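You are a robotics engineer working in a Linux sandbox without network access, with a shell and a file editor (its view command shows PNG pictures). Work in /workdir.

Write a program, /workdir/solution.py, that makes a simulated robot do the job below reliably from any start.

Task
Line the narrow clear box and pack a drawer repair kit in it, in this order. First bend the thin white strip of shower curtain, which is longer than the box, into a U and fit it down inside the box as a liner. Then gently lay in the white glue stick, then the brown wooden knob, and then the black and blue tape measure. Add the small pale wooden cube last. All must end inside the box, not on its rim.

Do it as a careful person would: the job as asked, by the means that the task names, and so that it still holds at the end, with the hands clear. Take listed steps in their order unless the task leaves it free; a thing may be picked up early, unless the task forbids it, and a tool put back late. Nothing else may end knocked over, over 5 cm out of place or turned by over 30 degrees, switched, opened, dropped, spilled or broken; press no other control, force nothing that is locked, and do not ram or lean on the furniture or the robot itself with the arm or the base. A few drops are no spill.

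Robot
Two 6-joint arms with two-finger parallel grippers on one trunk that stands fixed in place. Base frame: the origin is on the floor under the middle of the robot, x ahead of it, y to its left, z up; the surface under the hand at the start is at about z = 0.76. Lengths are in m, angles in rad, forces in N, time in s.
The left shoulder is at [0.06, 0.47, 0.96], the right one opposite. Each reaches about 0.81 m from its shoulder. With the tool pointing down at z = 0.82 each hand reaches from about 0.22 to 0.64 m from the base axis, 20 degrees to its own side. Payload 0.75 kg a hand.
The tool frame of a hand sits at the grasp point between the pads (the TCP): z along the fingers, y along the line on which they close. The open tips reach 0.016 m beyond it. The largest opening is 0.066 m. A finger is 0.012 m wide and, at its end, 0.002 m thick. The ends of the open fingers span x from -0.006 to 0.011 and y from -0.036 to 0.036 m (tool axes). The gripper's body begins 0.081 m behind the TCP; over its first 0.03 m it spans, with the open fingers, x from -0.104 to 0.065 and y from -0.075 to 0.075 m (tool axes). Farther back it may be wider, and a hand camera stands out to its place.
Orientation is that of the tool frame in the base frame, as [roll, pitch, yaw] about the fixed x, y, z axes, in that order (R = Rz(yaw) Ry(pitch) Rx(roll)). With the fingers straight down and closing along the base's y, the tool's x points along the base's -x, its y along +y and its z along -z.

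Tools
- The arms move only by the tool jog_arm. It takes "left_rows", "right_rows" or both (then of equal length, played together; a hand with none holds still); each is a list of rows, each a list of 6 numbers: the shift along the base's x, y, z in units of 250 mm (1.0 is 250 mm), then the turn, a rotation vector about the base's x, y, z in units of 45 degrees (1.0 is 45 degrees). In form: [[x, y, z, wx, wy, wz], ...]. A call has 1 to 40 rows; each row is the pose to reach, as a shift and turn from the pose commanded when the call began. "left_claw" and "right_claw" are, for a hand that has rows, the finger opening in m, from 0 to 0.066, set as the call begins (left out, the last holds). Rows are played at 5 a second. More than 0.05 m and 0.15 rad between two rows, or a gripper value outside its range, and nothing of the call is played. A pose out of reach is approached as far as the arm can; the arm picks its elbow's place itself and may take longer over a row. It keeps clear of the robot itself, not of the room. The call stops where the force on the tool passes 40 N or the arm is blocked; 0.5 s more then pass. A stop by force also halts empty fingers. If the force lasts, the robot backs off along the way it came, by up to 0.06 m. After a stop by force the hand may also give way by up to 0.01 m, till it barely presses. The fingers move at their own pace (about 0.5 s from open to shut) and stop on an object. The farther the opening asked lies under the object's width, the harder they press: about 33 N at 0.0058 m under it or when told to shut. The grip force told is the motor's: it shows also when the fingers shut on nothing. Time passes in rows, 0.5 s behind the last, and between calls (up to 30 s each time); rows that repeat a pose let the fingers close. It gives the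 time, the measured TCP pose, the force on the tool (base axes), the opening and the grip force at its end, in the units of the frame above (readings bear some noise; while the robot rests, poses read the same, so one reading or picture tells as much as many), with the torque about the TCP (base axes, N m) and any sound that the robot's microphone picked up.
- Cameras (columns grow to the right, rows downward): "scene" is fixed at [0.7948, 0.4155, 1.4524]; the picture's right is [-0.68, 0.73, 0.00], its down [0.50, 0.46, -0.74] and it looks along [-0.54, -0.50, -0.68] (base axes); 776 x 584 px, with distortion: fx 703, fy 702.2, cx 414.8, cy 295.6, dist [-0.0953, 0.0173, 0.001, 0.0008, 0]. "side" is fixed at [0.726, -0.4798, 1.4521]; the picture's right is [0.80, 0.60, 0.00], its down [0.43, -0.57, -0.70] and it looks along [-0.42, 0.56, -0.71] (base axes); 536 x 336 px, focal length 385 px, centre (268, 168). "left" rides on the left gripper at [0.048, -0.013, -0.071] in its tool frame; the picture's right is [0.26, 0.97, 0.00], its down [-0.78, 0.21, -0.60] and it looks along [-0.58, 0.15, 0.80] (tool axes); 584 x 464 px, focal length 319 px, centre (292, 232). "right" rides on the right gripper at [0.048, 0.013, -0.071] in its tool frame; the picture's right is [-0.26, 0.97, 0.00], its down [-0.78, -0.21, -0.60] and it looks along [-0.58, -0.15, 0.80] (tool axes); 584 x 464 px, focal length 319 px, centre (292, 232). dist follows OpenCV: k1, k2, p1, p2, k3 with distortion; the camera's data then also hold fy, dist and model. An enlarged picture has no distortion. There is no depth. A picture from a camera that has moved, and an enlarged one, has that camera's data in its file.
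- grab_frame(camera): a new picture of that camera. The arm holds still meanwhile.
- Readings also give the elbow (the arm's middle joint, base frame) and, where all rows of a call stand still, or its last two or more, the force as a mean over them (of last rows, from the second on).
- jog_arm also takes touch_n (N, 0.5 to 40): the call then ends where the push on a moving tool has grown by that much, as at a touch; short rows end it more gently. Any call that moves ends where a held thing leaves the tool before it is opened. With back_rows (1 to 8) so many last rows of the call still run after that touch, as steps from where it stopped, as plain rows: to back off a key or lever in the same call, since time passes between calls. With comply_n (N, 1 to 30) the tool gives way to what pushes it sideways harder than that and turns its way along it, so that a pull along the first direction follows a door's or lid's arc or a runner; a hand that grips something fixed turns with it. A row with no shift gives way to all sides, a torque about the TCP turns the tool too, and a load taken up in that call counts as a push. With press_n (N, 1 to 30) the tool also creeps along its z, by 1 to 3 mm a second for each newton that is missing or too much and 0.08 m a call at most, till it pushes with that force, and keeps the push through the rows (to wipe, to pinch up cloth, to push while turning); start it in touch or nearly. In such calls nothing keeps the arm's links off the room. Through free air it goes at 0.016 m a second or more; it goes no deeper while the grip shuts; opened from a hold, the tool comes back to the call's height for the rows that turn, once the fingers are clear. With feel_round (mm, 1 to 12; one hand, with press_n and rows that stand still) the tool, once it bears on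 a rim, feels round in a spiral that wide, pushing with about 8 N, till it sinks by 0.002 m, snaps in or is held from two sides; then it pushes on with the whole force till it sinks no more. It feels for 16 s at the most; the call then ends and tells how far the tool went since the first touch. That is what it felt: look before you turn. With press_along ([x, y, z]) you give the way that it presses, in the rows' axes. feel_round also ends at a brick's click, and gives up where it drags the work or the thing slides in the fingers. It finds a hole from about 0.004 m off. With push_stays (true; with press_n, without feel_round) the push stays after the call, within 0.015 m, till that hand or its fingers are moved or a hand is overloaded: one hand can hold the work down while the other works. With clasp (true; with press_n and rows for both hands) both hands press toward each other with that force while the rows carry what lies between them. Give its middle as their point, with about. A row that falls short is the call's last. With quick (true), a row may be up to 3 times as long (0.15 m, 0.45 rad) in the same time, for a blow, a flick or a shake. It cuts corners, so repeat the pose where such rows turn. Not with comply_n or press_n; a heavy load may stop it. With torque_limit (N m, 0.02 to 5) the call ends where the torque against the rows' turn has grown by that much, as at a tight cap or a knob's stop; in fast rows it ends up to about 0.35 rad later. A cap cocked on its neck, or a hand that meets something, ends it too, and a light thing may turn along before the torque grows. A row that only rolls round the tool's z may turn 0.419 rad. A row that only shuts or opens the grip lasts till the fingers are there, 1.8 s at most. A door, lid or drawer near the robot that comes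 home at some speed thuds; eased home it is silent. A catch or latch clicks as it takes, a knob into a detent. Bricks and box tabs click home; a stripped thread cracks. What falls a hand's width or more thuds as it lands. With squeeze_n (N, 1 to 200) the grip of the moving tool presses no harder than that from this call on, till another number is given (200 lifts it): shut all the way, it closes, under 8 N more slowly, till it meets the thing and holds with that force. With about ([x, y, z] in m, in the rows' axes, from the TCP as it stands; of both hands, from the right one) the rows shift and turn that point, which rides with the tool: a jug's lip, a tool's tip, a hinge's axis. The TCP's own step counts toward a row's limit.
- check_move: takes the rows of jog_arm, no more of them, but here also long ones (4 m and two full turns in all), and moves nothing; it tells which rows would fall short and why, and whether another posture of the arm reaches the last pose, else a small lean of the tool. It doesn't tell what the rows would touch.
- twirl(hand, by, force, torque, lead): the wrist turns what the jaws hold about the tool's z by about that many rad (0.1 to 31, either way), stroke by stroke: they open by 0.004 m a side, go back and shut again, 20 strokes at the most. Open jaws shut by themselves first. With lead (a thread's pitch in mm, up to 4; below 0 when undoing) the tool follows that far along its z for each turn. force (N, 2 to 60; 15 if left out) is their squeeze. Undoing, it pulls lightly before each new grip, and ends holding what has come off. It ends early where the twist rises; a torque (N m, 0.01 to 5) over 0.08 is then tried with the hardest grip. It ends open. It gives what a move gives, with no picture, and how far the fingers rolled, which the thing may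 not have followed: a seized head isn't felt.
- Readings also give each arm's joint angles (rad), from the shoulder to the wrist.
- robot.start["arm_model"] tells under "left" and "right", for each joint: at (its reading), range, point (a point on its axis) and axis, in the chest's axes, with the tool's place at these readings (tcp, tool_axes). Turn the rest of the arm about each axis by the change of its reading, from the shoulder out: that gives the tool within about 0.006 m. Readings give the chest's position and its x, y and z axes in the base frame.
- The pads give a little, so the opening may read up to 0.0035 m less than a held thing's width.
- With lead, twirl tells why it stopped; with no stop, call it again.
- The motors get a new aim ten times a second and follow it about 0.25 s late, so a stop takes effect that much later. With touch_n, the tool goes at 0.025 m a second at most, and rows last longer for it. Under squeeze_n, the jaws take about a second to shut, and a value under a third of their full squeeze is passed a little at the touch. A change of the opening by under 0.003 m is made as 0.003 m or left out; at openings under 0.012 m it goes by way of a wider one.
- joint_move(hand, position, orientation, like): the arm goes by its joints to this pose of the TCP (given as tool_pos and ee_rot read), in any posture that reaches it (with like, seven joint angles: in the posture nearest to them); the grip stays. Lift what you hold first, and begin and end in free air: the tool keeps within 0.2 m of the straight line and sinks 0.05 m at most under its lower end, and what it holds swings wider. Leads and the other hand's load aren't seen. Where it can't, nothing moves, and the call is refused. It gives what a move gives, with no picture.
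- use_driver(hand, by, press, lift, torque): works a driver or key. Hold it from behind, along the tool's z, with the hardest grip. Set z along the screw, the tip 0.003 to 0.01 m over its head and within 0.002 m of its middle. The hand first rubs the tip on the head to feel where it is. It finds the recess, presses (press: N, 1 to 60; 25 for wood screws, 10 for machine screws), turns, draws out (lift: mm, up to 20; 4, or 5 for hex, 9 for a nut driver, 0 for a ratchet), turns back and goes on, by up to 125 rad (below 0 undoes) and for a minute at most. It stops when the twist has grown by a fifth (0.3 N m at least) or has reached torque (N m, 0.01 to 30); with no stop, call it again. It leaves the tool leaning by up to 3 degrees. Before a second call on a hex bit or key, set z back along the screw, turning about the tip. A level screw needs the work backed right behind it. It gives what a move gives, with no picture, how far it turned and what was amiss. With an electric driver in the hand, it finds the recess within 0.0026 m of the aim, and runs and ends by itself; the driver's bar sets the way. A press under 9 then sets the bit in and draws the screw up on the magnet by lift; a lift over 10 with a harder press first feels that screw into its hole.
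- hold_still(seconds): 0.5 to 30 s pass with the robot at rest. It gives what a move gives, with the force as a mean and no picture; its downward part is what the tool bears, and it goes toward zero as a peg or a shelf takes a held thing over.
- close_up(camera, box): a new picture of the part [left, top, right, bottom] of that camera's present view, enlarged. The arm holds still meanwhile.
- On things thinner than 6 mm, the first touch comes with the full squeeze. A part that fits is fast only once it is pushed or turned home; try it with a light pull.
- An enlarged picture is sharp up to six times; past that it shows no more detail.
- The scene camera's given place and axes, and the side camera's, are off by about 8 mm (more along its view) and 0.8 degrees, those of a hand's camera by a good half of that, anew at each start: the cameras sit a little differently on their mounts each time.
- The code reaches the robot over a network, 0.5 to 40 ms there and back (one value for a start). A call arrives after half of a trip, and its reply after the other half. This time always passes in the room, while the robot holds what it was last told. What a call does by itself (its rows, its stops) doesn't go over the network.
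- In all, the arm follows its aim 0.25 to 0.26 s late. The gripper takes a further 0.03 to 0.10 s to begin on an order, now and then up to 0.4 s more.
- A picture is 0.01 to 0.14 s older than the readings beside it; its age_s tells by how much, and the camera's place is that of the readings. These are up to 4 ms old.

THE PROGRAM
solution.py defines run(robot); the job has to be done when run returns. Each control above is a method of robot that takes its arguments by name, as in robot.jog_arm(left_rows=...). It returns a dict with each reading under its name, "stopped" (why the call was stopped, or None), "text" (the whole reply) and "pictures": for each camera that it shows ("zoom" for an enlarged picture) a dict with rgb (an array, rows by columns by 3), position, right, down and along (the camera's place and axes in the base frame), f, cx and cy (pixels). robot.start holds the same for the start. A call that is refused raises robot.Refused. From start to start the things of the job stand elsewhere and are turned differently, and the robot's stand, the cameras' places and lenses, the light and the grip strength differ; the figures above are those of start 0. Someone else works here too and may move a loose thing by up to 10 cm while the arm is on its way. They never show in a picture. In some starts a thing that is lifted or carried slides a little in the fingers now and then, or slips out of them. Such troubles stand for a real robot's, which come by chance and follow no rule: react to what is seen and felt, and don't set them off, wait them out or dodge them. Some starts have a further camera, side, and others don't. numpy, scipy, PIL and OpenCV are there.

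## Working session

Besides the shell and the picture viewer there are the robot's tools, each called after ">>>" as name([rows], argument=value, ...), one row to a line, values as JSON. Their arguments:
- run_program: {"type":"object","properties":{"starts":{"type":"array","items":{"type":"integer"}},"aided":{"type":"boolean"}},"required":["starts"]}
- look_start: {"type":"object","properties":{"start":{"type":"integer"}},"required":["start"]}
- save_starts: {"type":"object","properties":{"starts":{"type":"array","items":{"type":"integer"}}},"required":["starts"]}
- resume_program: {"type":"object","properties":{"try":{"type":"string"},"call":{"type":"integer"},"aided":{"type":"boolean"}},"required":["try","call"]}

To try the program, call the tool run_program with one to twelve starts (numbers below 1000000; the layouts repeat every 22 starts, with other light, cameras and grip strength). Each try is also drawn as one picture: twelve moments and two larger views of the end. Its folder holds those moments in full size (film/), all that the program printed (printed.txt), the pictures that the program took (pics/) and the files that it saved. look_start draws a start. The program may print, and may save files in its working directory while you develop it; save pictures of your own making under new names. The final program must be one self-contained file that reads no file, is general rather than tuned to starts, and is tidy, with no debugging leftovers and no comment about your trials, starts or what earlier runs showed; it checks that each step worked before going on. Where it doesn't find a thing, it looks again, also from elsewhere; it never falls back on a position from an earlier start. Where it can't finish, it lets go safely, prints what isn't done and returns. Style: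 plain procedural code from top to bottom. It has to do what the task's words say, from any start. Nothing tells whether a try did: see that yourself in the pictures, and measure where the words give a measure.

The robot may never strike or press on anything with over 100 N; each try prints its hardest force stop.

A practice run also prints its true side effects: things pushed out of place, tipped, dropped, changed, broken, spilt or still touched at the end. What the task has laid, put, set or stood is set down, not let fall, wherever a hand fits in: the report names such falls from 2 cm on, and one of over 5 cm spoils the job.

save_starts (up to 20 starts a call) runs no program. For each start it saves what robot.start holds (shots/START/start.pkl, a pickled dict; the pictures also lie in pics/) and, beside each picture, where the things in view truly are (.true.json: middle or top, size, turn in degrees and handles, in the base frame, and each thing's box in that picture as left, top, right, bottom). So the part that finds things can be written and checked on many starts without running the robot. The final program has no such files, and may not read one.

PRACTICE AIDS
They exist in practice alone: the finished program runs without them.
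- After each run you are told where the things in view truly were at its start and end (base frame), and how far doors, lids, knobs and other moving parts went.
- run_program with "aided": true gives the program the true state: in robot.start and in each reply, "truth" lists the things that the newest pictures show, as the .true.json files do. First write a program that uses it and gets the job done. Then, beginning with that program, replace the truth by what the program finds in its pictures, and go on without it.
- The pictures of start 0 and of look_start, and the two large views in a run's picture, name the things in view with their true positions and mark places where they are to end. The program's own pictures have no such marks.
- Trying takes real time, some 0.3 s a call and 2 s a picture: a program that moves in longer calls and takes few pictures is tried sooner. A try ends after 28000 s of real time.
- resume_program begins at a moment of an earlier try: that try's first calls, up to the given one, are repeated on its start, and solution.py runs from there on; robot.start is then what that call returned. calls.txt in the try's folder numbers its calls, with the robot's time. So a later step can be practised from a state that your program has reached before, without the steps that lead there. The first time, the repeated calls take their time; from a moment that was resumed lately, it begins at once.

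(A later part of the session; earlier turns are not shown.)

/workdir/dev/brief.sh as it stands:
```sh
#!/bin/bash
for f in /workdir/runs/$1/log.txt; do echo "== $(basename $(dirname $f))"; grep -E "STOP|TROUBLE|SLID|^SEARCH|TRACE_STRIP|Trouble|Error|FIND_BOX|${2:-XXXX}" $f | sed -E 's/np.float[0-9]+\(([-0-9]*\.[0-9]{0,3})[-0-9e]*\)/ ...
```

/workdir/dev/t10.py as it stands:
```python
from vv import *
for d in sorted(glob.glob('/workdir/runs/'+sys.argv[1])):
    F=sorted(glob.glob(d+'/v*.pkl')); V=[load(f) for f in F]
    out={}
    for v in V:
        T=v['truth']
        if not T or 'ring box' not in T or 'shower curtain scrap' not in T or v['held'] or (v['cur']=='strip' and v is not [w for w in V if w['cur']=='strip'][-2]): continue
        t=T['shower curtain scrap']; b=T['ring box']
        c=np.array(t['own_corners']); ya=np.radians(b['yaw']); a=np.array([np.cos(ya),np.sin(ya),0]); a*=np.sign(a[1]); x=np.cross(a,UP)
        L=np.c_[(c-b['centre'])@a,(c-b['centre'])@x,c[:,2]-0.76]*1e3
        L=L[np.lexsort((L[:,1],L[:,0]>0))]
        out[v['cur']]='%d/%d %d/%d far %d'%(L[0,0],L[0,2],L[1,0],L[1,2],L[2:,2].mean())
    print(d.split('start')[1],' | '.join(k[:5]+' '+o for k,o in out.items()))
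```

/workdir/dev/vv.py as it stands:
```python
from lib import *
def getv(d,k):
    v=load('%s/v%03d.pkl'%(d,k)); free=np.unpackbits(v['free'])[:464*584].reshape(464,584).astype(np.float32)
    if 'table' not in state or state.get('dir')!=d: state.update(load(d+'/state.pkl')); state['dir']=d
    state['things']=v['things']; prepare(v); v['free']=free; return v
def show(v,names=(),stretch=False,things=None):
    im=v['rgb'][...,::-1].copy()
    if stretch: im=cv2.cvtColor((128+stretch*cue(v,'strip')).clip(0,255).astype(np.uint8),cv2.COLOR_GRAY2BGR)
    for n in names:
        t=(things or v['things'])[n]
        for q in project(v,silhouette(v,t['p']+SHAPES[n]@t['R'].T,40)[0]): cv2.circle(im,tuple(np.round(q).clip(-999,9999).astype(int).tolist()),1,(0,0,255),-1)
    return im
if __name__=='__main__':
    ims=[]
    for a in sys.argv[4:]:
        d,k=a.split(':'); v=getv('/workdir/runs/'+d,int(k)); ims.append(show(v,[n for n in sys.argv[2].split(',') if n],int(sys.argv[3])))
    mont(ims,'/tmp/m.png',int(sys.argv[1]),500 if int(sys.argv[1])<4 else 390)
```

>>> run_program(starts=[167,182,185,186,187,188,189,190,191,192,193,194], aided=true)

```text
start 167: the program ran to its end; ended at 376 s after 318 calls; force stops 0; side effects: none; picture: runs/057_start167/film.png
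truly, at the start (base frame, m): shower curtain scrap middle [0.37, -0.2, 0.761], its own corners [[0.264, -0.178, 0.76], [0.268, -0.238, 0.76], [0.476, -0.222, 0.76], [0.472, -0.162, 0.76]], 100% lying open; ring box top [0.4, 0.0, 0.764], turned -90.0 degrees; glue stick middle [0.28, 0.0, 0.774], turned 0.0 degrees; old wooden knob middle [0.367, 0.214, 0.773], turned 37.0 degrees; tape measure middle [0.384, 0.288, 0.793], turned 168.0 degrees; wooden block middle [0.454, -0.413, 0.772], turned -78.0 degrees; ring box middle [0.4, 0.0, 0.79], turned -90.0 degrees; trial board middle [0.28, 0.0, 0.764], turned -90.0 degrees; clear gem middle [0.528, 0.063, 0.767], turned -137.0 degrees; clear gem middle [0.536, 0.088, 0.767], turned 155.0 degrees; black gem middle [0.532, 0.205, 0.767], turned 67.0 degrees; white dish middle [0.555, 0.075, 0.773], turned -90.0 degrees; orange gem middle [0.53, 0.242, 0.767], turned 91.0 degrees; clear gem middle [0.549, 0.047, 0.767], turned -8.0 degrees; clear gem middle [0.557, 0.071, 0.767], turned -133.0 degrees; clear gem middle [0.564, 0.093, 0.767], turned -67.0 degrees
truly, at the end (base frame, m): shower curtain scrap middle [0.397, -0.001, 0.775], its own corners [[0.383, -0.073, 0.809], [0.428, -0.061, 0.798], [0.425, 0.064, 0.807], [0.37, 0.063, 0.81]], 70% lying open; ring box top [0.399, 0.0, 0.764], turned -89.0 degrees; glue stick middle [0.418, -0.001, 0.77], turned 1.0 degrees; old wooden knob middle [0.395, -0.038, 0.778], turned 82.0 degrees; tape measure middle [0.394, 0.021, 0.798], turned 89.0 degrees; wooden block middle [0.396, -0.038, 0.803], turned -88.0 degrees; ring box middle [0.399, 0.0, 0.79], turned -89.0 degrees; orange gem middle [0.53, 0.242, 0.767], turned 91.0 degrees; black gem middle [0.532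, 0.205, 0.767], turned 67.0 degrees; black gem middle [0.552, 0.231, 0.767], turned -136.0 degrees; blue dish middle [0.555, 0.225, 0.773], turned -90.0 degrees; blue gem middle [0.563, 0.252, 0.767], turned -90.0 degrees; orange gem middle [0.559, 0.209, 0.767], turned -83.0 degrees; gem cluster middle [0.537, -0.337, 0.763], turned 40.0 degrees; gem cluster middle [0.524, -0.178, 0.763], turned -15.0 degrees; green dish middle [0.555, 0.375, 0.773], turned -90.0 degrees
truly, parts that move: glue gun trigger slides from 0 (shut) to 14 (open) mm: -0 at the start, -0 to -0 on the way, -0 at the end

start 182: the program ran to its end; ended at 367 s after 311 calls; force stops 0; side effects: none; picture: runs/057_start182/film.png
truly, at the start (base frame, m): shower curtain scrap middle [0.37, -0.2, 0.761], its own corners [[0.264, -0.178, 0.76], [0.268, -0.238, 0.76], [0.476, -0.222, 0.76], [0.472, -0.162, 0.76]], 100% lying open; ring box top [0.4, 0.0, 0.764], turned -90.0 degrees; glue stick middle [0.28, 0.0, 0.774], turned 0.0 degrees; old wooden knob middle [0.268, 0.176, 0.773], turned -113.0 degrees; tape measure middle [0.416, 0.237, 0.793], turned 65.0 degrees; wooden block middle [0.339, -0.269, 0.772], turned 163.0 degrees; ring box middle [0.4, 0.0, 0.79], turned -90.0 degrees; trial board middle [0.28, 0.0, 0.764], turned -90.0 degrees; gem cluster middle [0.524, -0.178, 0.763], turned -15.0 degrees; black gem middle [0.532, 0.205, 0.767], turned 67.0 degrees; clear gem middle [0.536, 0.088, 0.767], turned 155.0 degrees; clear gem middle [0.528, 0.063, 0.767], turned -137.0 degrees; orange gem middle [0.53, 0.242, 0.767], turned 91.0 degrees; gem cluster middle [0.552, -0.116, 0.763], turned -70.0 degrees; blue dish middle [0.555, 0.225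, 0.773], turned -90.0 degrees; black gem middle [0.552, 0.231, 0.767], turned -136.0 degrees
truly, at the end (base frame, m): shower curtain scrap middle [0.399, -0.009, 0.777], its own corners [[0.372, -0.067, 0.823], [0.421, -0.072, 0.819], [0.43, 0.059, 0.792], [0.377, 0.066, 0.795]], 70% lying open; ring box top [0.4, 0.0, 0.764], turned -90.0 degrees; glue stick middle [0.382, 0.002, 0.77], turned 179.0 degrees; old wooden knob middle [0.406, -0.038, 0.778], turned -29.0 degrees; tape measure middle [0.404, 0.025, 0.798], turned 90.0 degrees; wooden block middle [0.406, -0.036, 0.803], turned 135.0 degrees; ring box middle [0.4, 0.0, 0.79], turned -90.0 degrees; orange gem middle [0.53, 0.242, 0.767], turned 91.0 degrees; black gem middle [0.532, 0.205, 0.767], turned 67.0 degrees; gem cluster middle [0.537, -0.337, 0.763], turned 40.0 degrees; black gem middle [0.552, 0.231, 0.767], turned -136.0 degrees; gem cluster middle [0.524, -0.178, 0.763], turned -15.0 degrees; blue dish middle [0.555, 0.225, 0.773], turned -90.0 degrees; blue gem middle [0.563, 0.252, 0.767], turned -90.0 degrees; orange gem middle [0.559, 0.209, 0.767], turned -83.0 degrees; green dish middle [0.555, 0.375, 0.773], turned -90.0 degrees

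start 185: the program ran to its end; ended at 343 s after 285 calls; force stops 0; side effects: none; picture: runs/057_start185/film.png
truly, at the start (base frame, m): shower curtain scrap middle [0.37, -0.15, 0.761], its own corners [[0.264, -0.128, 0.76], [0.268, -0.188, 0.76], [0.476, -0.172, 0.76], [0.472, -0.112, 0.76]], 100% lying open; ring box top [0.4, 0.05, 0.764], turned -90.0 degrees; glue stick middle [0.28, 0.05, 0.774], turned 0.0 degrees; old wooden knob middle [0.278, 0.33, 0.773], turned 89.0 degrees; tape measure middle [0.444, 0.32, 0.793], turned 0.0 degrees; wooden block middle [0.255, -0.248, 0.772], turned 109.0 degrees; ring box middle [0.4, 0.05, 0.79], turned -90.0 degrees; trial board middle [0.28, 0.05, 0.764], turned -90.0 degrees; gem cluster middle [0.524, -0.128, 0.763], turned -15.0 degrees; gem cluster middle [0.552, -0.066, 0.763], turned -70.0 degrees; gem cluster middle [0.537, -0.287, 0.763], turned 40.0 degrees; clear gem middle [0.528, 0.113, 0.767], turned -137.0 degrees; clear gem middle [0.549, 0.097, 0.767], turned -8.0 degrees; clear gem middle [0.536, 0.138, 0.767], turned 155.0 degrees; black gem middle [0.532, 0.255, 0.767], turned 67.0 degrees; orange gem middle [0.53, 0.292, 0.767], turned 91.0 degrees
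truly, at the end (base frame, m): shower curtain scrap middle [0.401, 0.051, 0.775], its own corners [[0.378, -0.019, 0.808], [0.422, -0.017, 0.8], [0.433, 0.107, 0.807], [0.38, 0.121, 0.811]], 71% lying open; ring box top [0.4, 0.05, 0.764], turned -90.0 degrees; glue stick middle [0.421, 0.051, 0.77], turned 2.0 degrees; old wooden knob middle [0.398, 0.012, 0.778], turned 125.0 degrees; tape measure middle [0.398, 0.073, 0.798], turned -88.0 degrees; wooden block middle [0.397, 0.016, 0.803], turned 62.0 degrees; ring box middle [0.4, 0.05, 0.79], turned -90.0 degrees; orange gem middle [0.53, 0.292, 0.767], turned 91.0 degrees; black gem middle [0.532, 0.255, 0.767], turned 67.0 degrees; gem cluster middle [0.537, -0.287, 0.763], turned 40.0 degrees; black gem middle [0.552, 0.281, 0.767], turned -136.0 degrees; blue dish middle [0.555, 0.275, 0.773], turned -90.0 degrees; blue gem middle [0.563, 0.302, 0.767], turned -90.0 degrees; gem cluster middle [0.524, -0.128, 0.763], turned -15.0 degrees; orange gem middle [0.559, 0.259, 0.767], turned -83.0 degrees; green dish middle [0.555, 0.425, 0.773], turned -90.0 degrees
truly, parts that move: glue gun switch slides from 0 (shut) to 10 (open) mm: 0 at the start, 0 to 0 on the way, 0 at the end

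start 186: the program ran to its end; ended at 365 s after 297 calls; force stops 0; side effects: none; picture: runs/057_start186/film.png
truly, at the start (base frame, m): shower curtain scrap middle [0.37, -0.2, 0.761], its own corners [[0.264, -0.178, 0.76], [0.268, -0.238, 0.76], [0.476, -0.222, 0.76], [0.472, -0.162, 0.76]], 100% lying open; ring box top [0.415, -0.02, 0.764], turned -76.0 degrees; glue stick middle [0.28, 0.0, 0.774], turned 0.0 degrees; old wooden knob middle [0.333, 0.202, 0.773], turned -175.0 degrees; tape measure middle [0.332, 0.273, 0.793], turned 48.0 degrees; wooden block middle [0.274, -0.264, 0.772], turned 139.0 degrees; ring box middle [0.415, -0.02, 0.79], turned -76.0 degrees; trial board middle [0.28, 0.0, 0.764], turned -90.0 degrees; clear gem middle [0.528, 0.063, 0.767], turned -137.0 degrees; clear gem middle [0.536, 0.088, 0.767], turned 155.0 degrees; black gem middle [0.532, 0.205, 0.767], turned 67.0 degrees; white dish middle [0.555, 0.075, 0.773], turned -90.0 degrees; clear gem middle [0.549, 0.047, 0.767], turned -8.0 degrees; clear gem middle [0.557, 0.071, 0.767], turned -133.0 degrees; orange gem middle [0.53, 0.242, 0.767], turned 91.0 degrees; clear gem middle [0.564, 0.093, 0.767], turned -67.0 degrees
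truly, at the end (base frame, m): shower curtain scrap middle [0.412, -0.017, 0.775], its own corners [[0.413, -0.094, 0.803], [0.448, -0.079, 0.767], [0.428, 0.048, 0.815], [0.373, 0.038, 0.819]], 70% lying open; ring box top [0.415, -0.02, 0.764], turned -76.0 degrees; glue stick middle [0.434, -0.014, 0.77], turned 14.0 degrees; old wooden knob middle [0.417, -0.057, 0.777], turned -101.0 degrees; tape measure middle [0.406, 0.0, 0.798], turned -76.0 degrees; wooden block middle [0.418, -0.054, 0.803], turned -167.0 degrees; ring box middle [0.415, -0.02, 0.79], turned -76.0 degrees; orange gem middle [0.53, 0.242, 0.767], turned 91.0 degrees; gem cluster middle [0.537, -0.337, 0.763], turned 40.0 degrees; black gem middle [0.532, 0.205, 0.767], turned 67.0 degrees; black gem middle [0.552, 0.231, 0.767], turned -136.0 degrees; blue dish middle [0.555, 0.225, 0.773], turned -90.0 degrees; gem cluster middle [0.524, -0.178, 0.763], turned -15.0 degrees; blue gem middle [0.563, 0.252, 0.767], turned -90.0 degrees; orange gem middle [0.559, 0.209, 0.767], turned -83.0 degrees; black gem middle [0.579, 0.223, 0.767], turned 165.0 degrees

start 187: the program ran to its end; ended at 344 s after 297 calls; force stops 0; side effects: none; picture: runs/057_start187/film.png
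truly, at the start (base frame, m): shower curtain scrap middle [0.37, -0.2, 0.761], its own corners [[0.264, -0.178, 0.76], [0.268, -0.238, 0.76], [0.476, -0.222, 0.76], [0.472, -0.162, 0.76]], 100% lying open; ring box top [0.416, 0.009, 0.764], turned -92.0 degrees; glue stick middle [0.28, 0.0, 0.774], turned 0.0 degrees; old wooden knob middle [0.302, 0.233, 0.773], turned -107.0 degrees; tape measure middle [0.434, 0.258, 0.793], turned 138.0 degrees; wooden block middle [0.299, -0.357, 0.772], turned -76.0 degrees; ring box middle [0.416, 0.009, 0.79], turned -92.0 degrees; black gem middle [0.532, 0.205, 0.767], turned 67.0 degrees; orange gem middle [0.53, 0.242, 0.767], turned 91.0 degrees; black gem middle [0.552, 0.231, 0.767], turned -136.0 degrees; blue dish middle [0.555, 0.225, 0.773], turned -90.0 degrees; orange gem middle [0.559, 0.209, 0.767], turned -83.0 degrees; blue gem middle [0.563, 0.252, 0.767], turned -90.0 degrees; clear gem middle [0.536, 0.088, 0.767], turned 154.0 degrees; clear gem middle [0.528, 0.063, 0.767], turned -137.0 degrees; black gem middle [0.579, 0.223, 0.767], turned 165.0 degrees
truly, at the end (base frame, m): shower curtain scrap middle [0.413, 0.004, 0.775], its own corners [[0.394, -0.064, 0.814], [0.433, -0.059, 0.781], [0.442, 0.073, 0.801], [0.388, 0.07, 0.8]], 70% lying open; ring box top [0.415, 0.008, 0.764], turned -92.0 degrees; glue stick middle [0.434, 0.009, 0.77], turned -2.0 degrees; old wooden knob middle [0.41, -0.028, 0.778], turned -101.0 degrees; tape measure middle [0.412, 0.031, 0.798], turned 86.0 degrees; wooden block middle [0.412, -0.026, 0.803], turned -92.0 degrees; ring box middle [0.415, 0.008, 0.79], turned -92.0 degrees; orange gem middle [0.53, 0.242, 0.767], turned 91.0 degrees; black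 gem middle [0.532, 0.205, 0.767], turned 67.0 degrees; gem cluster middle [0.524, -0.178, 0.763], turned -15.0 degrees; black gem middle [0.552, 0.231, 0.767], turned -136.0 degrees; blue dish middle [0.555, 0.225, 0.773], turned -90.0 degrees; gem cluster middle [0.537, -0.337, 0.763], turned 40.0 degrees; blue gem middle [0.563, 0.252, 0.767], turned -90.0 degrees; orange gem middle [0.559, 0.209, 0.767], turned -83.0 degrees; green dish middle [0.555, 0.375, 0.773], turned -90.0 degrees

start 188: the program ran to its end; ended at 356 s after 297 calls; force stops 0; side effects: none; picture: runs/057_start188/film.png
truly, at the start (base frame, m): shower curtain scrap middle [0.42, -0.15, 0.761], its own corners [[0.314, -0.128, 0.76], [0.318, -0.188, 0.76], [0.526, -0.172, 0.76], [0.522, -0.112, 0.76]], 100% lying open; ring box top [0.463, 0.02, 0.764], turned 100.0 degrees; glue stick middle [0.33, 0.05, 0.774], turned 0.0 degrees; old wooden knob middle [0.331, 0.224, 0.773], turned -45.0 degrees; tape measure middle [0.412, 0.243, 0.793], turned 69.0 degrees; wooden block middle [0.45, -0.229, 0.772], turned 47.0 degrees; ring box middle [0.463, 0.02, 0.79], turned 100.0 degrees; trial board middle [0.33, 0.05, 0.764], turned -90.0 degrees; gem cluster middle [0.574, -0.128, 0.763], turned -15.0 degrees; clear gem middle [0.578, 0.113, 0.767], turned -137.0 degrees; clear gem middle [0.586, 0.138, 0.767], turned 155.0 degrees; black gem middle [0.582, 0.255, 0.767], turned 67.0 degrees; orange gem middle [0.58, 0.292, 0.767], turned 91.0 degrees; white dish middle [0.605, 0.125, 0.773], turned -90.0 degrees; clear gem middle [0.599, 0.097, 0.767], turned -8.0 degrees; clear gem middle [0.607, 0.121, 0.767], turned -133.0 degrees
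truly, at the end (base frame, m): shower curtain scrap middle [0.462, 0.014, 0.774], its own corners [[0.443, -0.025, 0.788], [0.484, -0.042, 0.814], [0.477, 0.087, 0.8], [0.424, 0.075, 0.805]], 68% lying open; ring box top [0.463, 0.02, 0.764], turned 100.0 degrees; glue stick middle [0.482, 0.022, 0.77], turned 11.0 degrees; old wooden knob middle [0.466, -0.02, 0.778], turned 45.0 degrees; tape measure middle [0.456, 0.038, 0.798], turned 100.0 degrees; wooden block middle [0.465, -0.023, 0.803], turned 15.0 degrees; ring box middle [0.463, 0.02, 0.79], turned 100.0 degrees; orange gem middle [0.58, 0.292, 0.767], turned 91.0 degrees; black gem middle [0.582, 0.255, 0.767], turned 67.0 degrees; gem cluster middle [0.587, -0.287, 0.763], turned 40.0 degrees; black gem middle [0.602, 0.281, 0.767], turned -136.0 degrees; blue dish middle [0.605, 0.275, 0.773], turned -90.0 degrees; orange gem middle [0.609, 0.259, 0.767], turned -83.0 degrees; blue gem middle [0.613, 0.302, 0.767], turned -90.0 degrees; gem cluster middle [0.574, -0.128, 0.763], turned -15.0 degrees; black gem middle [0.629, 0.273, 0.767], turned 165.0 degrees
truly, parts that move: glue gun switch slides from 0 (shut) to 10 (open) mm: 0 at the start, 0 to 0 on the way, 0 at the end

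start 189: the program ran to its end; ended at 379 s after 324 calls; force stops 0; side effects: none; picture: runs/057_start189/film.png
truly, at the start (base frame, m): shower curtain scrap middle [0.37, -0.2, 0.761], its own corners [[0.264, -0.178, 0.76], [0.268, -0.238, 0.76], [0.476, -0.222, 0.76], [0.472, -0.162, 0.76]], 100% lying open; ring box top [0.4, 0.0, 0.764], turned -90.0 degrees; glue stick middle [0.28, 0.0, 0.774], turned 0.0 degrees; old wooden knob middle [0.367, 0.214, 0.773], turned 37.0 degrees; tape measure middle [0.384, 0.288, 0.793], turned 168.0 degrees; wooden block middle [0.454, -0.413, 0.772], turned -78.0 degrees; ring box middle [0.4, 0.0, 0.79], turned -90.0 degrees; trial board middle [0.28, 0.0, 0.764], turned -90.0 degrees; black gem middle [0.532, 0.205, 0.767], turned 67.0 degrees; clear gem middle [0.536, 0.088, 0.767], turned 154.0 degrees; clear gem middle [0.528, 0.063, 0.767], turned -137.0 degrees; orange gem middle [0.53, 0.242, 0.767], turned 91.0 degrees; blue dish middle [0.555, 0.225, 0.773], turned -90.0 degrees; black gem middle [0.552, 0.231, 0.767], turned -136.0 degrees; white dish middle [0.555, 0.075, 0.773], turned -90.0 degrees; orange gem middle [0.559, 0.209, 0.767], turned -83.0 degrees
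truly, at the end (base frame, m): shower curtain scrap middle [0.401, 0.002, 0.775], its own corners [[0.379, -0.069, 0.801], [0.423, -0.067, 0.798], [0.431, 0.061, 0.815], [0.375, 0.068, 0.816]], 70% lying open; ring box top [0.4, 0.0, 0.764], turned -90.0 degrees; glue stick middle [0.42, 0.005, 0.77], turned -179.0 degrees; old wooden knob middle [0.395, -0.042, 0.777], turned 66.0 degrees; tape measure middle [0.396, 0.018, 0.798], turned 89.0 degrees; wooden block middle [0.396, -0.04, 0.803], turned 0.0 degrees; ring box middle [0.4, 0.0, 0.79], turned -90.0 degrees; orange gem middle [0.53, 0.242, 0.767], turned 91.0 degrees; black gem middle [0.532, 0.205, 0.767], turned 67.0 degrees; black gem middle [0.552, 0.231, 0.767], turned -136.0 degrees; gem cluster middle [0.537, -0.337, 0.763], turned 40.0 degrees; blue dish middle [0.555, 0.225, 0.773], turned -90.0 degrees; gem cluster middle [0.524, -0.178, 0.763], turned -15.0 degrees; blue gem middle [0.563, 0.252, 0.767], turned -90.0 degrees; orange gem middle [0.559, 0.209, 0.767], turned -83.0 degrees; green dish middle [0.555, 0.375, 0.773], turned -90.0 degrees

start 190: the program ran to its end; ended at 390 s after 325 calls; force stops 0; side effects: none; picture: runs/057_start190/film.png
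truly, at the start (base frame, m): shower curtain scrap middle [0.37, -0.15, 0.761], its own corners [[0.264, -0.128, 0.76], [0.268, -0.188, 0.76], [0.476, -0.172, 0.76], [0.472, -0.112, 0.76]], 100% lying open; ring box top [0.414, 0.043, 0.764], turned -78.0 degrees; glue stick middle [0.28, 0.05, 0.774], turned 0.0 degrees; old wooden knob middle [0.367, 0.25, 0.773], turned 97.0 degrees; tape measure middle [0.36, 0.33, 0.793], turned 142.0 degrees; wooden block middle [0.392, -0.39, 0.772], turned 124.0 degrees; ring box middle [0.414, 0.043, 0.79], turned -78.0 degrees; trial board middle [0.28, 0.05, 0.764], turned -90.0 degrees; gem cluster middle [0.524, -0.128, 0.763], turned -15.0 degrees; gem cluster middle [0.552, -0.066, 0.763], turned -70.0 degrees; gem cluster middle [0.537, -0.287, 0.763], turned 40.0 degrees; clear gem middle [0.528, 0.113, 0.767], turned -137.0 degrees; clear gem middle [0.549, 0.097, 0.767], turned -8.0 degrees; clear gem middle [0.536, 0.138, 0.767], turned 155.0 degrees; clear gem middle [0.557, 0.121, 0.767], turned -133.0 degrees; white dish middle [0.555, 0.125, 0.773], turned -90.0 degrees
truly, at the end (base frame, m): shower curtain scrap middle [0.416, 0.042, 0.776], its own corners [[0.406, -0.029, 0.806], [0.447, -0.023, 0.811], [0.431, 0.109, 0.812], [0.376, 0.104, 0.81]], 71% lying open; ring box top [0.414, 0.043, 0.764], turned -78.0 degrees; glue stick middle [0.394, 0.038, 0.77], turned -169.0 degrees; old wooden knob middle [0.424, 0.004, 0.778], turned 172.0 degrees; tape measure middle [0.412, 0.06, 0.798], turned 100.0 degrees; wooden block middle [0.422, 0.007, 0.803], turned -92.0 degrees; ring box middle [0.414, 0.043, 0.79], turned -78.0 degrees; orange gem middle [0.53, 0.292, 0.767], turned 91.0 degrees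; gem cluster middle [0.537, -0.287, 0.763], turned 40.0 degrees; black gem middle [0.532, 0.255, 0.767], turned 67.0 degrees; black gem middle [0.552, 0.281, 0.767], turned -136.0 degrees; blue dish middle [0.555, 0.275, 0.773], turned -90.0 degrees; blue gem middle [0.563, 0.302, 0.767], turned -90.0 degrees; gem cluster middle [0.524, -0.128, 0.763], turned -15.0 degrees; orange gem middle [0.559, 0.259, 0.767], turned -83.0 degrees; black gem middle [0.579, 0.273, 0.767], turned 165.0 degrees
truly, parts that move: glue gun switch slides from 0 (shut) to 10 (open) mm: 0 at the start, 0 to 0 on the way, 0 at the end; glue gun trigger slides from 0 (shut) to 14 (open) mm: -0 at the start, -0 to -0 on the way, -0 at the end

start 191: the program ran to its end; ended at 413 s after 340 calls; force stops 0; side effects: none; picture: runs/057_start191/film.png
truly, at the start (base frame, m): shower curtain scrap middle [0.37, -0.2, 0.761], its own corners [[0.264, -0.178, 0.76], [0.268, -0.238, 0.76], [0.476, -0.222, 0.76], [0.472, -0.162, 0.76]], 100% lying open; ring box top [0.424, -0.034, 0.764], turned -97.0 degrees; glue stick middle [0.28, 0.0, 0.774], turned 0.0 degrees; old wooden knob middle [0.285, 0.213, 0.773], turned -43.0 degrees; tape measure middle [0.445, 0.315, 0.793], turned -54.0 degrees; wooden block middle [0.314, -0.359, 0.772], turned 77.0 degrees; ring box middle [0.424, -0.034, 0.79], turned -97.0 degrees; gem cluster middle [0.524, -0.178, 0.763], turned -15.0 degrees; gem cluster middle [0.552, -0.116, 0.763], turned -70.0 degrees; trial board middle [0.28, 0.0, 0.764], turned -90.0 degrees; gem cluster middle [0.537, -0.337, 0.763], turned 40.0 degrees; clear gem middle [0.549, 0.047, 0.767], turned -8.0 degrees; clear gem middle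 [0.528, 0.063, 0.767], turned -137.0 degrees; gem cluster middle [0.562, -0.396, 0.763], turned -82.0 degrees; clear gem middle [0.557, 0.071, 0.767], turned -133.0 degrees; white dish middle [0.555, 0.075, 0.773], turned -90.0 degrees
truly, at the end (base frame, m): shower curtain scrap middle [0.425, -0.029, 0.776], its own corners [[0.388, -0.092, 0.8], [0.431, -0.108, 0.801], [0.464, 0.02, 0.816], [0.412, 0.039, 0.817]], 69% lying open; ring box top [0.424, -0.034, 0.764], turned -97.0 degrees; glue stick middle [0.448, -0.039, 0.77], turned 173.0 degrees; old wooden knob middle [0.415, -0.07, 0.778], turned -69.0 degrees; tape measure middle [0.425, -0.012, 0.798], turned -97.0 degrees; wooden block middle [0.415, -0.07, 0.803], turned -97.0 degrees; ring box middle [0.424, -0.034, 0.79], turned -97.0 degrees; orange gem middle [0.53, 0.242, 0.767], turned 91.0 degrees; black gem middle [0.532, 0.205, 0.767], turned 67.0 degrees; black gem middle [0.552, 0.231, 0.767], turned -136.0 degrees; blue dish middle [0.555, 0.225, 0.773], turned -90.0 degrees; orange gem middle [0.559, 0.209, 0.767], turned -83.0 degrees; blue gem middle [0.563, 0.252, 0.767], turned -90.0 degrees; gem cluster middle [0.537, -0.337, 0.763], turned 40.0 degrees; black gem middle [0.579, 0.223, 0.767], turned 165.0 degrees; clear gem middle [0.536, 0.088, 0.767], turned 154.0 degrees

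start 192: the program ran to its end; ended at 405 s after 333 calls; force stops 0; side effects: none; picture: runs/057_start192/film.png
truly, at the start (base frame, m): shower curtain scrap middle [0.42, -0.15, 0.761], its own corners [[0.314, -0.128, 0.76], [0.318, -0.188, 0.76], [0.526, -0.172, 0.76], [0.522, -0.112, 0.76]], 100% lying open; ring box top [0.464, 0.084, 0.764], turned 84.0 degrees; glue stick middle [0.33, 0.05, 0.774], turned 0.0 degrees; old wooden knob middle [0.356, 0.228, 0.773], turned 144.0 degrees; tape measure middle [0.467, 0.341, 0.793], turned 160.0 degrees; wooden block middle [0.325, -0.266, 0.772], turned 86.0 degrees; ring box middle [0.464, 0.084, 0.79], turned 84.0 degrees; trial board middle [0.33, 0.05, 0.764], turned -90.0 degrees; black gem middle [0.582, 0.255, 0.767], turned 67.0 degrees; orange gem middle [0.58, 0.292, 0.767], turned 91.0 degrees; black gem middle [0.602, 0.281, 0.767], turned -136.0 degrees; blue dish middle [0.605, 0.275, 0.773], turned -90.0 degrees; clear gem middle [0.586, 0.138, 0.767], turned 155.0 degrees; orange gem middle [0.609, 0.259, 0.767], turned -83.0 degrees; gem cluster middle [0.574, -0.128, 0.763], turned -15.0 degrees; clear gem middle [0.578, 0.113, 0.767], turned -137.0 degrees
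truly, at the end (base frame, m): shower curtain scrap middle [0.459, 0.078, 0.775], its own corners [[0.423, 0.032, 0.801], [0.467, 0.007, 0.817], [0.498, 0.139, 0.798], [0.444, 0.149, 0.804]], 69% lying open; ring box top [0.462, 0.082, 0.764], turned 82.0 degrees; glue stick middle [0.481, 0.081, 0.77], turned -8.0 degrees; old wooden knob middle [0.452, 0.044, 0.778], turned 171.0 degrees; tape measure middle [0.463, 0.106, 0.798], turned 82.0 degrees; wooden block middle [0.453, 0.045, 0.803], turned -170.0 degrees; ring box middle [0.462, 0.082, 0.79], turned 82.0 degrees; orange gem middle [0.58, 0.292, 0.767], turned 91.0 degrees; black gem middle [0.582, 0.255, 0.767], turned 67.0 degrees; black gem middle [0.602, 0.281, 0.767], turned -136.0 degrees; green dish middle [0.605, 0.425, 0.773], turned -90.0 degrees; gem cluster middle [0.587, -0.287, 0.763], turned 40.0 degrees; blue dish middle [0.605, 0.275, 0.773], turned -90.0 degrees; blue gem middle [0.613, 0.302, 0.767], turned -90.0 degrees; orange gem middle [0.609, 0.259, 0.767], turned -83.0 degrees; gem cluster middle [0.574, -0.128, 0.763], turned -15.0 degrees

start 193: the program ran to its end; ended at 368 s after 310 calls; force stops 0; side effects: none; picture: runs/057_start193/film.png
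truly, at the start (base frame, m): shower curtain scrap middle [0.37, -0.2, 0.761], its own corners [[0.264, -0.178, 0.76], [0.268, -0.238, 0.76], [0.476, -0.222, 0.76], [0.472, -0.162, 0.76]], 100% lying open; ring box top [0.4, 0.0, 0.764], turned -90.0 degrees; glue stick middle [0.28, 0.0, 0.774], turned 0.0 degrees; old wooden knob middle [0.421, 0.265, 0.773], turned -40.0 degrees; tape measure middle [0.395, 0.163, 0.793], turned 1.0 degrees; wooden block middle [0.285, -0.27, 0.772], turned 115.0 degrees; ring box middle [0.4, 0.0, 0.79], turned -90.0 degrees; trial board middle [0.28, 0.0, 0.764], turned -90.0 degrees; gem cluster middle [0.524, -0.178, 0.763], turned -15.0 degrees; gem cluster middle [0.552, -0.116, 0.763], turned -70.0 degrees; black gem middle [0.532, 0.205, 0.767], turned 67.0 degrees; clear gem middle [0.536, 0.088, 0.767], turned 155.0 degrees; clear gem middle [0.528, 0.063, 0.767], turned -137.0 degrees; orange gem middle [0.53, 0.242, 0.767], turned 91.0 degrees; white dish middle [0.555, 0.075, 0.773], turned -90.0 degrees; blue dish middle [0.555, 0.225, 0.773], turned -90.0 degrees
truly, at the end (base frame, m): shower curtain scrap middle [0.401, -0.006, 0.775], its own corners [[0.378, -0.071, 0.819], [0.422, -0.069, 0.801], [0.433, 0.057, 0.797], [0.379, 0.068, 0.797]], 70% lying open; ring box top [0.401, 0.0, 0.764], turned -90.0 degrees; glue stick middle [0.382, 0.006, 0.77], turned 178.0 degrees; old wooden knob middle [0.404, -0.039, 0.778], turned -68.0 degrees; tape measure middle [0.405, 0.025, 0.798], turned -89.0 degrees; wooden block middle [0.403, -0.039, 0.803], turned 60.0 degrees; ring box middle [0.401, 0.0, 0.79], turned -90.0 degrees; orange gem middle [0.53, 0.242, 0.767], turned 91.0 degrees; black gem middle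 [0.532, 0.205, 0.767], turned 67.0 degrees; black gem middle [0.552, 0.231, 0.767], turned -136.0 degrees; blue dish middle [0.555, 0.225, 0.773], turned -90.0 degrees; blue gem middle [0.563, 0.252, 0.767], turned -90.0 degrees; orange gem middle [0.559, 0.209, 0.767], turned -83.0 degrees; gem cluster middle [0.537, -0.337, 0.763], turned 40.0 degrees; gem cluster middle [0.524, -0.178, 0.763], turned -15.0 degrees; green dish middle [0.555, 0.375, 0.773], turned -90.0 degrees

start 194: the program ran to its end; ended at 375 s after 311 calls; force stops 0; side effects: none; picture: runs/057_start194/film.png
truly, at the start (base frame, m): shower curtain scrap middle [0.37, -0.15, 0.761], its own corners [[0.264, -0.128, 0.76], [0.268, -0.188, 0.76], [0.476, -0.172, 0.76], [0.472, -0.112, 0.76]], 100% lying open; ring box top [0.403, 0.059, 0.764], turned -87.0 degrees; glue stick middle [0.28, 0.05, 0.774], turned 0.0 degrees; old wooden knob middle [0.274, 0.209, 0.773], turned 106.0 degrees; tape measure middle [0.395, 0.269, 0.793], turned 14.0 degrees; wooden block middle [0.383, -0.279, 0.772], turned -165.0 degrees; ring box middle [0.403, 0.059, 0.79], turned -87.0 degrees; trial board middle [0.28, 0.05, 0.764], turned -90.0 degrees; black gem middle [0.532, 0.255, 0.767], turned 67.0 degrees; orange gem middle [0.53, 0.292, 0.767], turned 91.0 degrees; gem cluster middle [0.524, -0.128, 0.763], turned -15.0 degrees; black gem middle [0.552, 0.281, 0.767], turned -136.0 degrees; blue dish middle [0.555, 0.275, 0.773], turned -90.0 degrees; orange gem middle [0.559, 0.259, 0.767], turned -83.0 degrees; clear gem middle [0.536, 0.138, 0.767], turned 154.0 degrees; blue gem middle [0.563, 0.302, 0.767], turned -90.0 degrees
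truly, at the end (base frame, m): shower curtain scrap middle [0.403, 0.054, 0.776], its own corners [[0.379, -0.004, 0.803], [0.423, -0.014, 0.816], [0.425, 0.126, 0.804], [0.37, 0.118, 0.805]], 70% lying open; ring box top [0.403, 0.059, 0.764], turned -87.0 degrees; glue stick middle [0.384, 0.058, 0.77], turned -176.0 degrees; old wooden knob middle [0.413, 0.02, 0.778], turned 131.0 degrees; tape measure middle [0.405, 0.076, 0.798], turned -86.0 degrees; wooden block middle [0.413, 0.023, 0.803], turned 154.0 degrees; ring box middle [0.403, 0.059, 0.79], turned -87.0 degrees; orange gem middle [0.53, 0.292, 0.767], turned 91.0 degrees; gem cluster middle [0.537, -0.287, 0.763], turned 40.0 degrees; black gem middle [0.532, 0.255, 0.767], turned 67.0 degrees; black gem middle [0.552, 0.281, 0.767], turned -136.0 degrees; blue dish middle [0.555, 0.275, 0.773], turned -90.0 degrees; blue gem middle [0.563, 0.302, 0.767], turned -90.0 degrees; gem cluster middle [0.524, -0.128, 0.763], turned -15.0 degrees; orange gem middle [0.559, 0.259, 0.767], turned -83.0 degrees; green dish middle [0.555, 0.425, 0.773], turned -90.0 degrees
truly, parts that move: glue gun switch slides from 0 (shut) to 10 (open) mm: 0 at the start, 0 to 0 on the way, 0 at the end
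```

```bash
cd /workdir && dev/brief.sh '057*' '^OK'; cd dev; OMP_NUM_THREADS=1 python3 t10.py '057*'; grep -c "grip . 0.018" ../runs/057*/log.txt | tr '\n' ' '; cat t40.py
```

```text
== 057_start167
(0.007, 0.999);(0.004, 0.999);(0.003, 0.998);TROUBLE Packing the cube: the cube is not where it was;SEARCH cube #257;SEARCH -> cube;OK The box is lined and packed.;
== 057_start182
(0.004, 0.999);(0.003, 0.999);(-0.002, 0.997);TROUBLE Packing the stick: the stick is not where it was;SEARCH stick #130;SEARCH -> stick;OK The box is lined and packed.;
== 057_start185
(0.004, 0.999);(0.004, 0.999);(-0.004, 0.999);OK The box is lined and packed.;
== 057_start186
(0.007, 0.998);(0.012, 0.998);(0.003, 0.847);TROUBLE Packing the stick: the stick is not where it was;SEARCH stick #126;SEARCH -> stick;OK The box is lined and packed.;
== 057_start187
(0.006, 0.999);(0.007, 0.999);(0.003, 0.999);OK The box is lined and packed.;
== 057_start188
(0.016, 0.997);(0.001, 0.999);(0.004, 0.999);(0.004, 0.999);OK The box is lined and packed.;
== 057_start189
(0.012, 0.998);(-0.001, 0.999);(0.001, 0.999);(-0.005, 0.999);TROUBLE Packing the stick: the stick is not where it was;SEARCH stick #140;SEARCH -> stick;OK The box is lined and packed.;
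== 057_start190
(0.025, 0.613);(0.003, 0.999);(0.001, 0.999);(-0.004, 0.999);TROUBLE Packing the stick: the stick is not where it was;SEARCH stick #139;SEARCH -> stick;OK The box is lined and packed.;
== 057_start191
(0.016, 0.999);(-0.001, 0.999);(0.004, 0.998);(-0.004, 0.999);TROUBLE Packing the cube: the cube is not where it was;SEARCH cube #284;SEARCH -> cube;OK The box is lined and packed.;
== 057_start192
(0.018, 0.945);(0.001, 0.999);(0.004, 0.996);(0.003, 0.993);STOP call 209 stopped in row 4 (left hand): the held thing left the tool;TROUBLE Packing the tape: the tape slipped out of the fingers;SEARCH tape #210;SEARCH -> tape;TROUBLE Packing the cube: the cube is not where it was;SEARCH cube #274;SEARCH -> cube;OK The box is lined and packed.;
== 057_start193
(0.006, 0.999);(0.004, 0.999);(-0.004, 0.998);TROUBLE Packing the cube: the cube is not where it was;SEARCH cube #259;SEARCH -> cube;OK The box is lined and packed.;
== 057_start194
(0.009, 0.999);(4.163, 0.999);(0.001, 0.999);(4.163, 0.999);TROUBLE Packing the stick: the stick is not where it was;SEARCH stick #139;SEARCH -> stick;SLID tape [ 0.  -0.  -5.7] [0. 0. 0.];OK The box is lined and packed.;
167 strip -74/54 -64/47 far 57 | stick -73/52 -60/40 far 54 | knob -73/50 -61/39 far 53 | tape -72/49 -61/38 far 49 | cube -72/49 -61/38 far 48
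182 strip -70/65 -74/62 far 40 | stick -65/63 -74/60 far 37 | knob -67/62 -73/58 far 37 | tape -67/62 -72/58 far 34 | cube -67/62 -72/58 far 33
185 strip -65/53 -73/48 far 59 | stick -70/50 -66/42 far 53 | knob -69/48 -67/40 far 53 | tape -69/48 -67/40 far 49 | cube -69/48 -67/40 far 49
186 strip -65/52 -70/13 far 62 | stick -68/47 -67/12 far 57 | knob -71/43 -66/8 far 58 | tape -71/43 -65/7 far 56 | cube -71/43 -65/7 far 56
187 strip -68/60 -71/30 far 48 | stick -73/56 -65/23 far 46 | knob -72/53 -66/22 far 46 | tape -72/53 -66/21 far 40 | cube -72/53 -66/21 far 40
188 strip -50/52 -74/58 far 48 | stick -45/53 -69/54 far 46 | knob -37/17 -57/53 far 46 | tape -35/32 -64/55 far 43 | cube -40/28 -64/53 far 42
189 strip -66/52 -70/28 far 58 | stick -72/45 -63/42 far 56 | knob -70/41 -66/38 far 56 | tape -69/41 -67/38 far 55 | cube -69/41 -67/38 far 55
190 strip -65/53 -68/62 far 57 | stick -64/48 -66/56 far 53 | knob -67/47 -72/52 far 54 | tape -68/47 -71/51 far 51 | cube -68/46 -71/51 far 51
191 strip -60/42 -72/46 far 65 | stick -60/41 -70/43 far 61 | knob -61/41 -72/41 far 62 | tape -61/40 -72/41 far 56 | cube -61/40 -72/41 far 56
192 strip -59/52 -71/35 far 51 | stick -47/49 -73/54 far 46 | knob -51/42 -73/56 far 46 | tape -51/42 -73/56 far 41 | cube -54/41 -73/56 far 41
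193 strip -73/61 -73/44 far 55 | stick -73/61 -73/45 far 43 | knob -73/61 -72/47 far 41 | tape -73/59 -68/42 far 37 | cube -71/58 -69/41 far 37
194 strip -64/51 -72/39 far 51 | stick -54/48 -73/58 far 44 | knob -61/42 -73/55 far 44 | tape -61/42 -73/55 far 44 | cube -61/43 -73/55 far 44
../runs/057_start167/log.txt:0 ../runs/057_start182/log.txt:0 ../runs/057_start185/log.txt:0 ../runs/057_start186/log.txt:0 ../runs/057_start187/log.txt:0 ../runs/057_start188/log.txt:0 ../runs/057_start189/log.txt:0 ../runs/057_start190/log.txt:0 ../runs/057_start191/log.txt:0 ../runs/057_start192/log.txt:0 ../runs/057_start193/log.txt:0 ../runs/057_start194/log.txt:0 from vv import *
ims=[]
for a in sys.argv[1:]:
    d,k=a.split(':'); v=getv('/workdir/runs/'+d,int(k)); b=v['things']['box']; al=b['R'][:,0]*np.sign(b['R'][1,0])
    c=b['p']-0.035*al+0.03*UP; u=project(v,c); r=int(0.07*v['f']/np.linalg.norm(v['C']-c)); im=v['rgb'][...,::-1].copy()
    M=np.array([[195/r,0,195-u[0]*195/r],[0,195/r,195-u[1]*195/r]]); im=cv2.warpAffine(im,M,(390,390),flags=cv2.INTER_CUBIC)
    lo,hi=np.percentile(im,[25,99.5]); im=((im-lo*0.8)/(hi-lo*0.8)*255).clip(0,255).astype(np.uint8)
    T=v['truth']
    if T and 'shower curtain scrap' in T:
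        off=b['p']-np.array(T['ring box']['centre'])*[1,1,0]-0.76*UP
        for q in project(v,np.array(T['shower curtain scrap']['own_corners'])+off): cv2.circle(im,tuple((M@np.r_[q,1]).astype(int).tolist()),4,(0,0,255),1)
    cv2.putText(im,a[9:],(5,15),0,0.5,(0,0,255)); ims.append(im)
mont(ims,'/tmp/m.png',4,390)
```

```bash
cd /workdir/dev && for s in 186 188 187 192; do grep -n "INSPECT" -A8 ../runs/057_start$s/log.txt | grep look | awk '{printf "%s%s ", $3,$4}'; echo; done
```

```text
5r 6l 15r 16l 20l 21r 25l 26r 30r 31l 
6r 7l 11l 12r 16l 17r 21l 22r 26r 27l 
5r 6l 10l 11r 15l 16r 20l 21r 25r 26l 
6r 7l 11l 12r 16l 17r 26l 27r 37r 38l 
```

View /workdir/runs/057_start186/film.png

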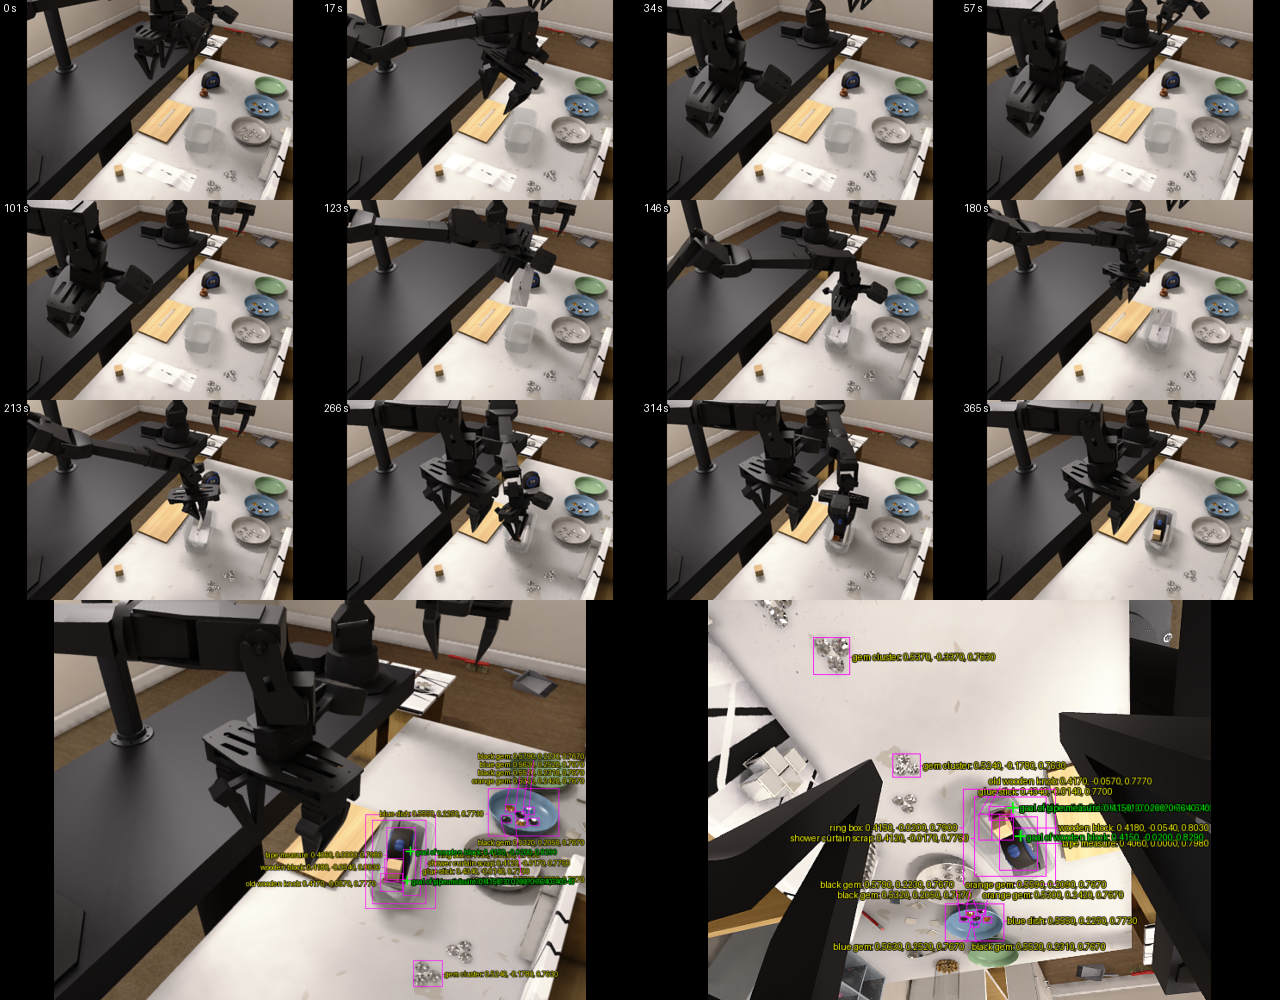

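```bash
cd /workdir/dev && OMP_NUM_THREADS=1 python3 t40.py 057_start186:{4,5,6,15} 057_start188:{6,7,11,16} 057_start187:{5,6} 057_start192:{6,11}
```

```text
(no output)
```

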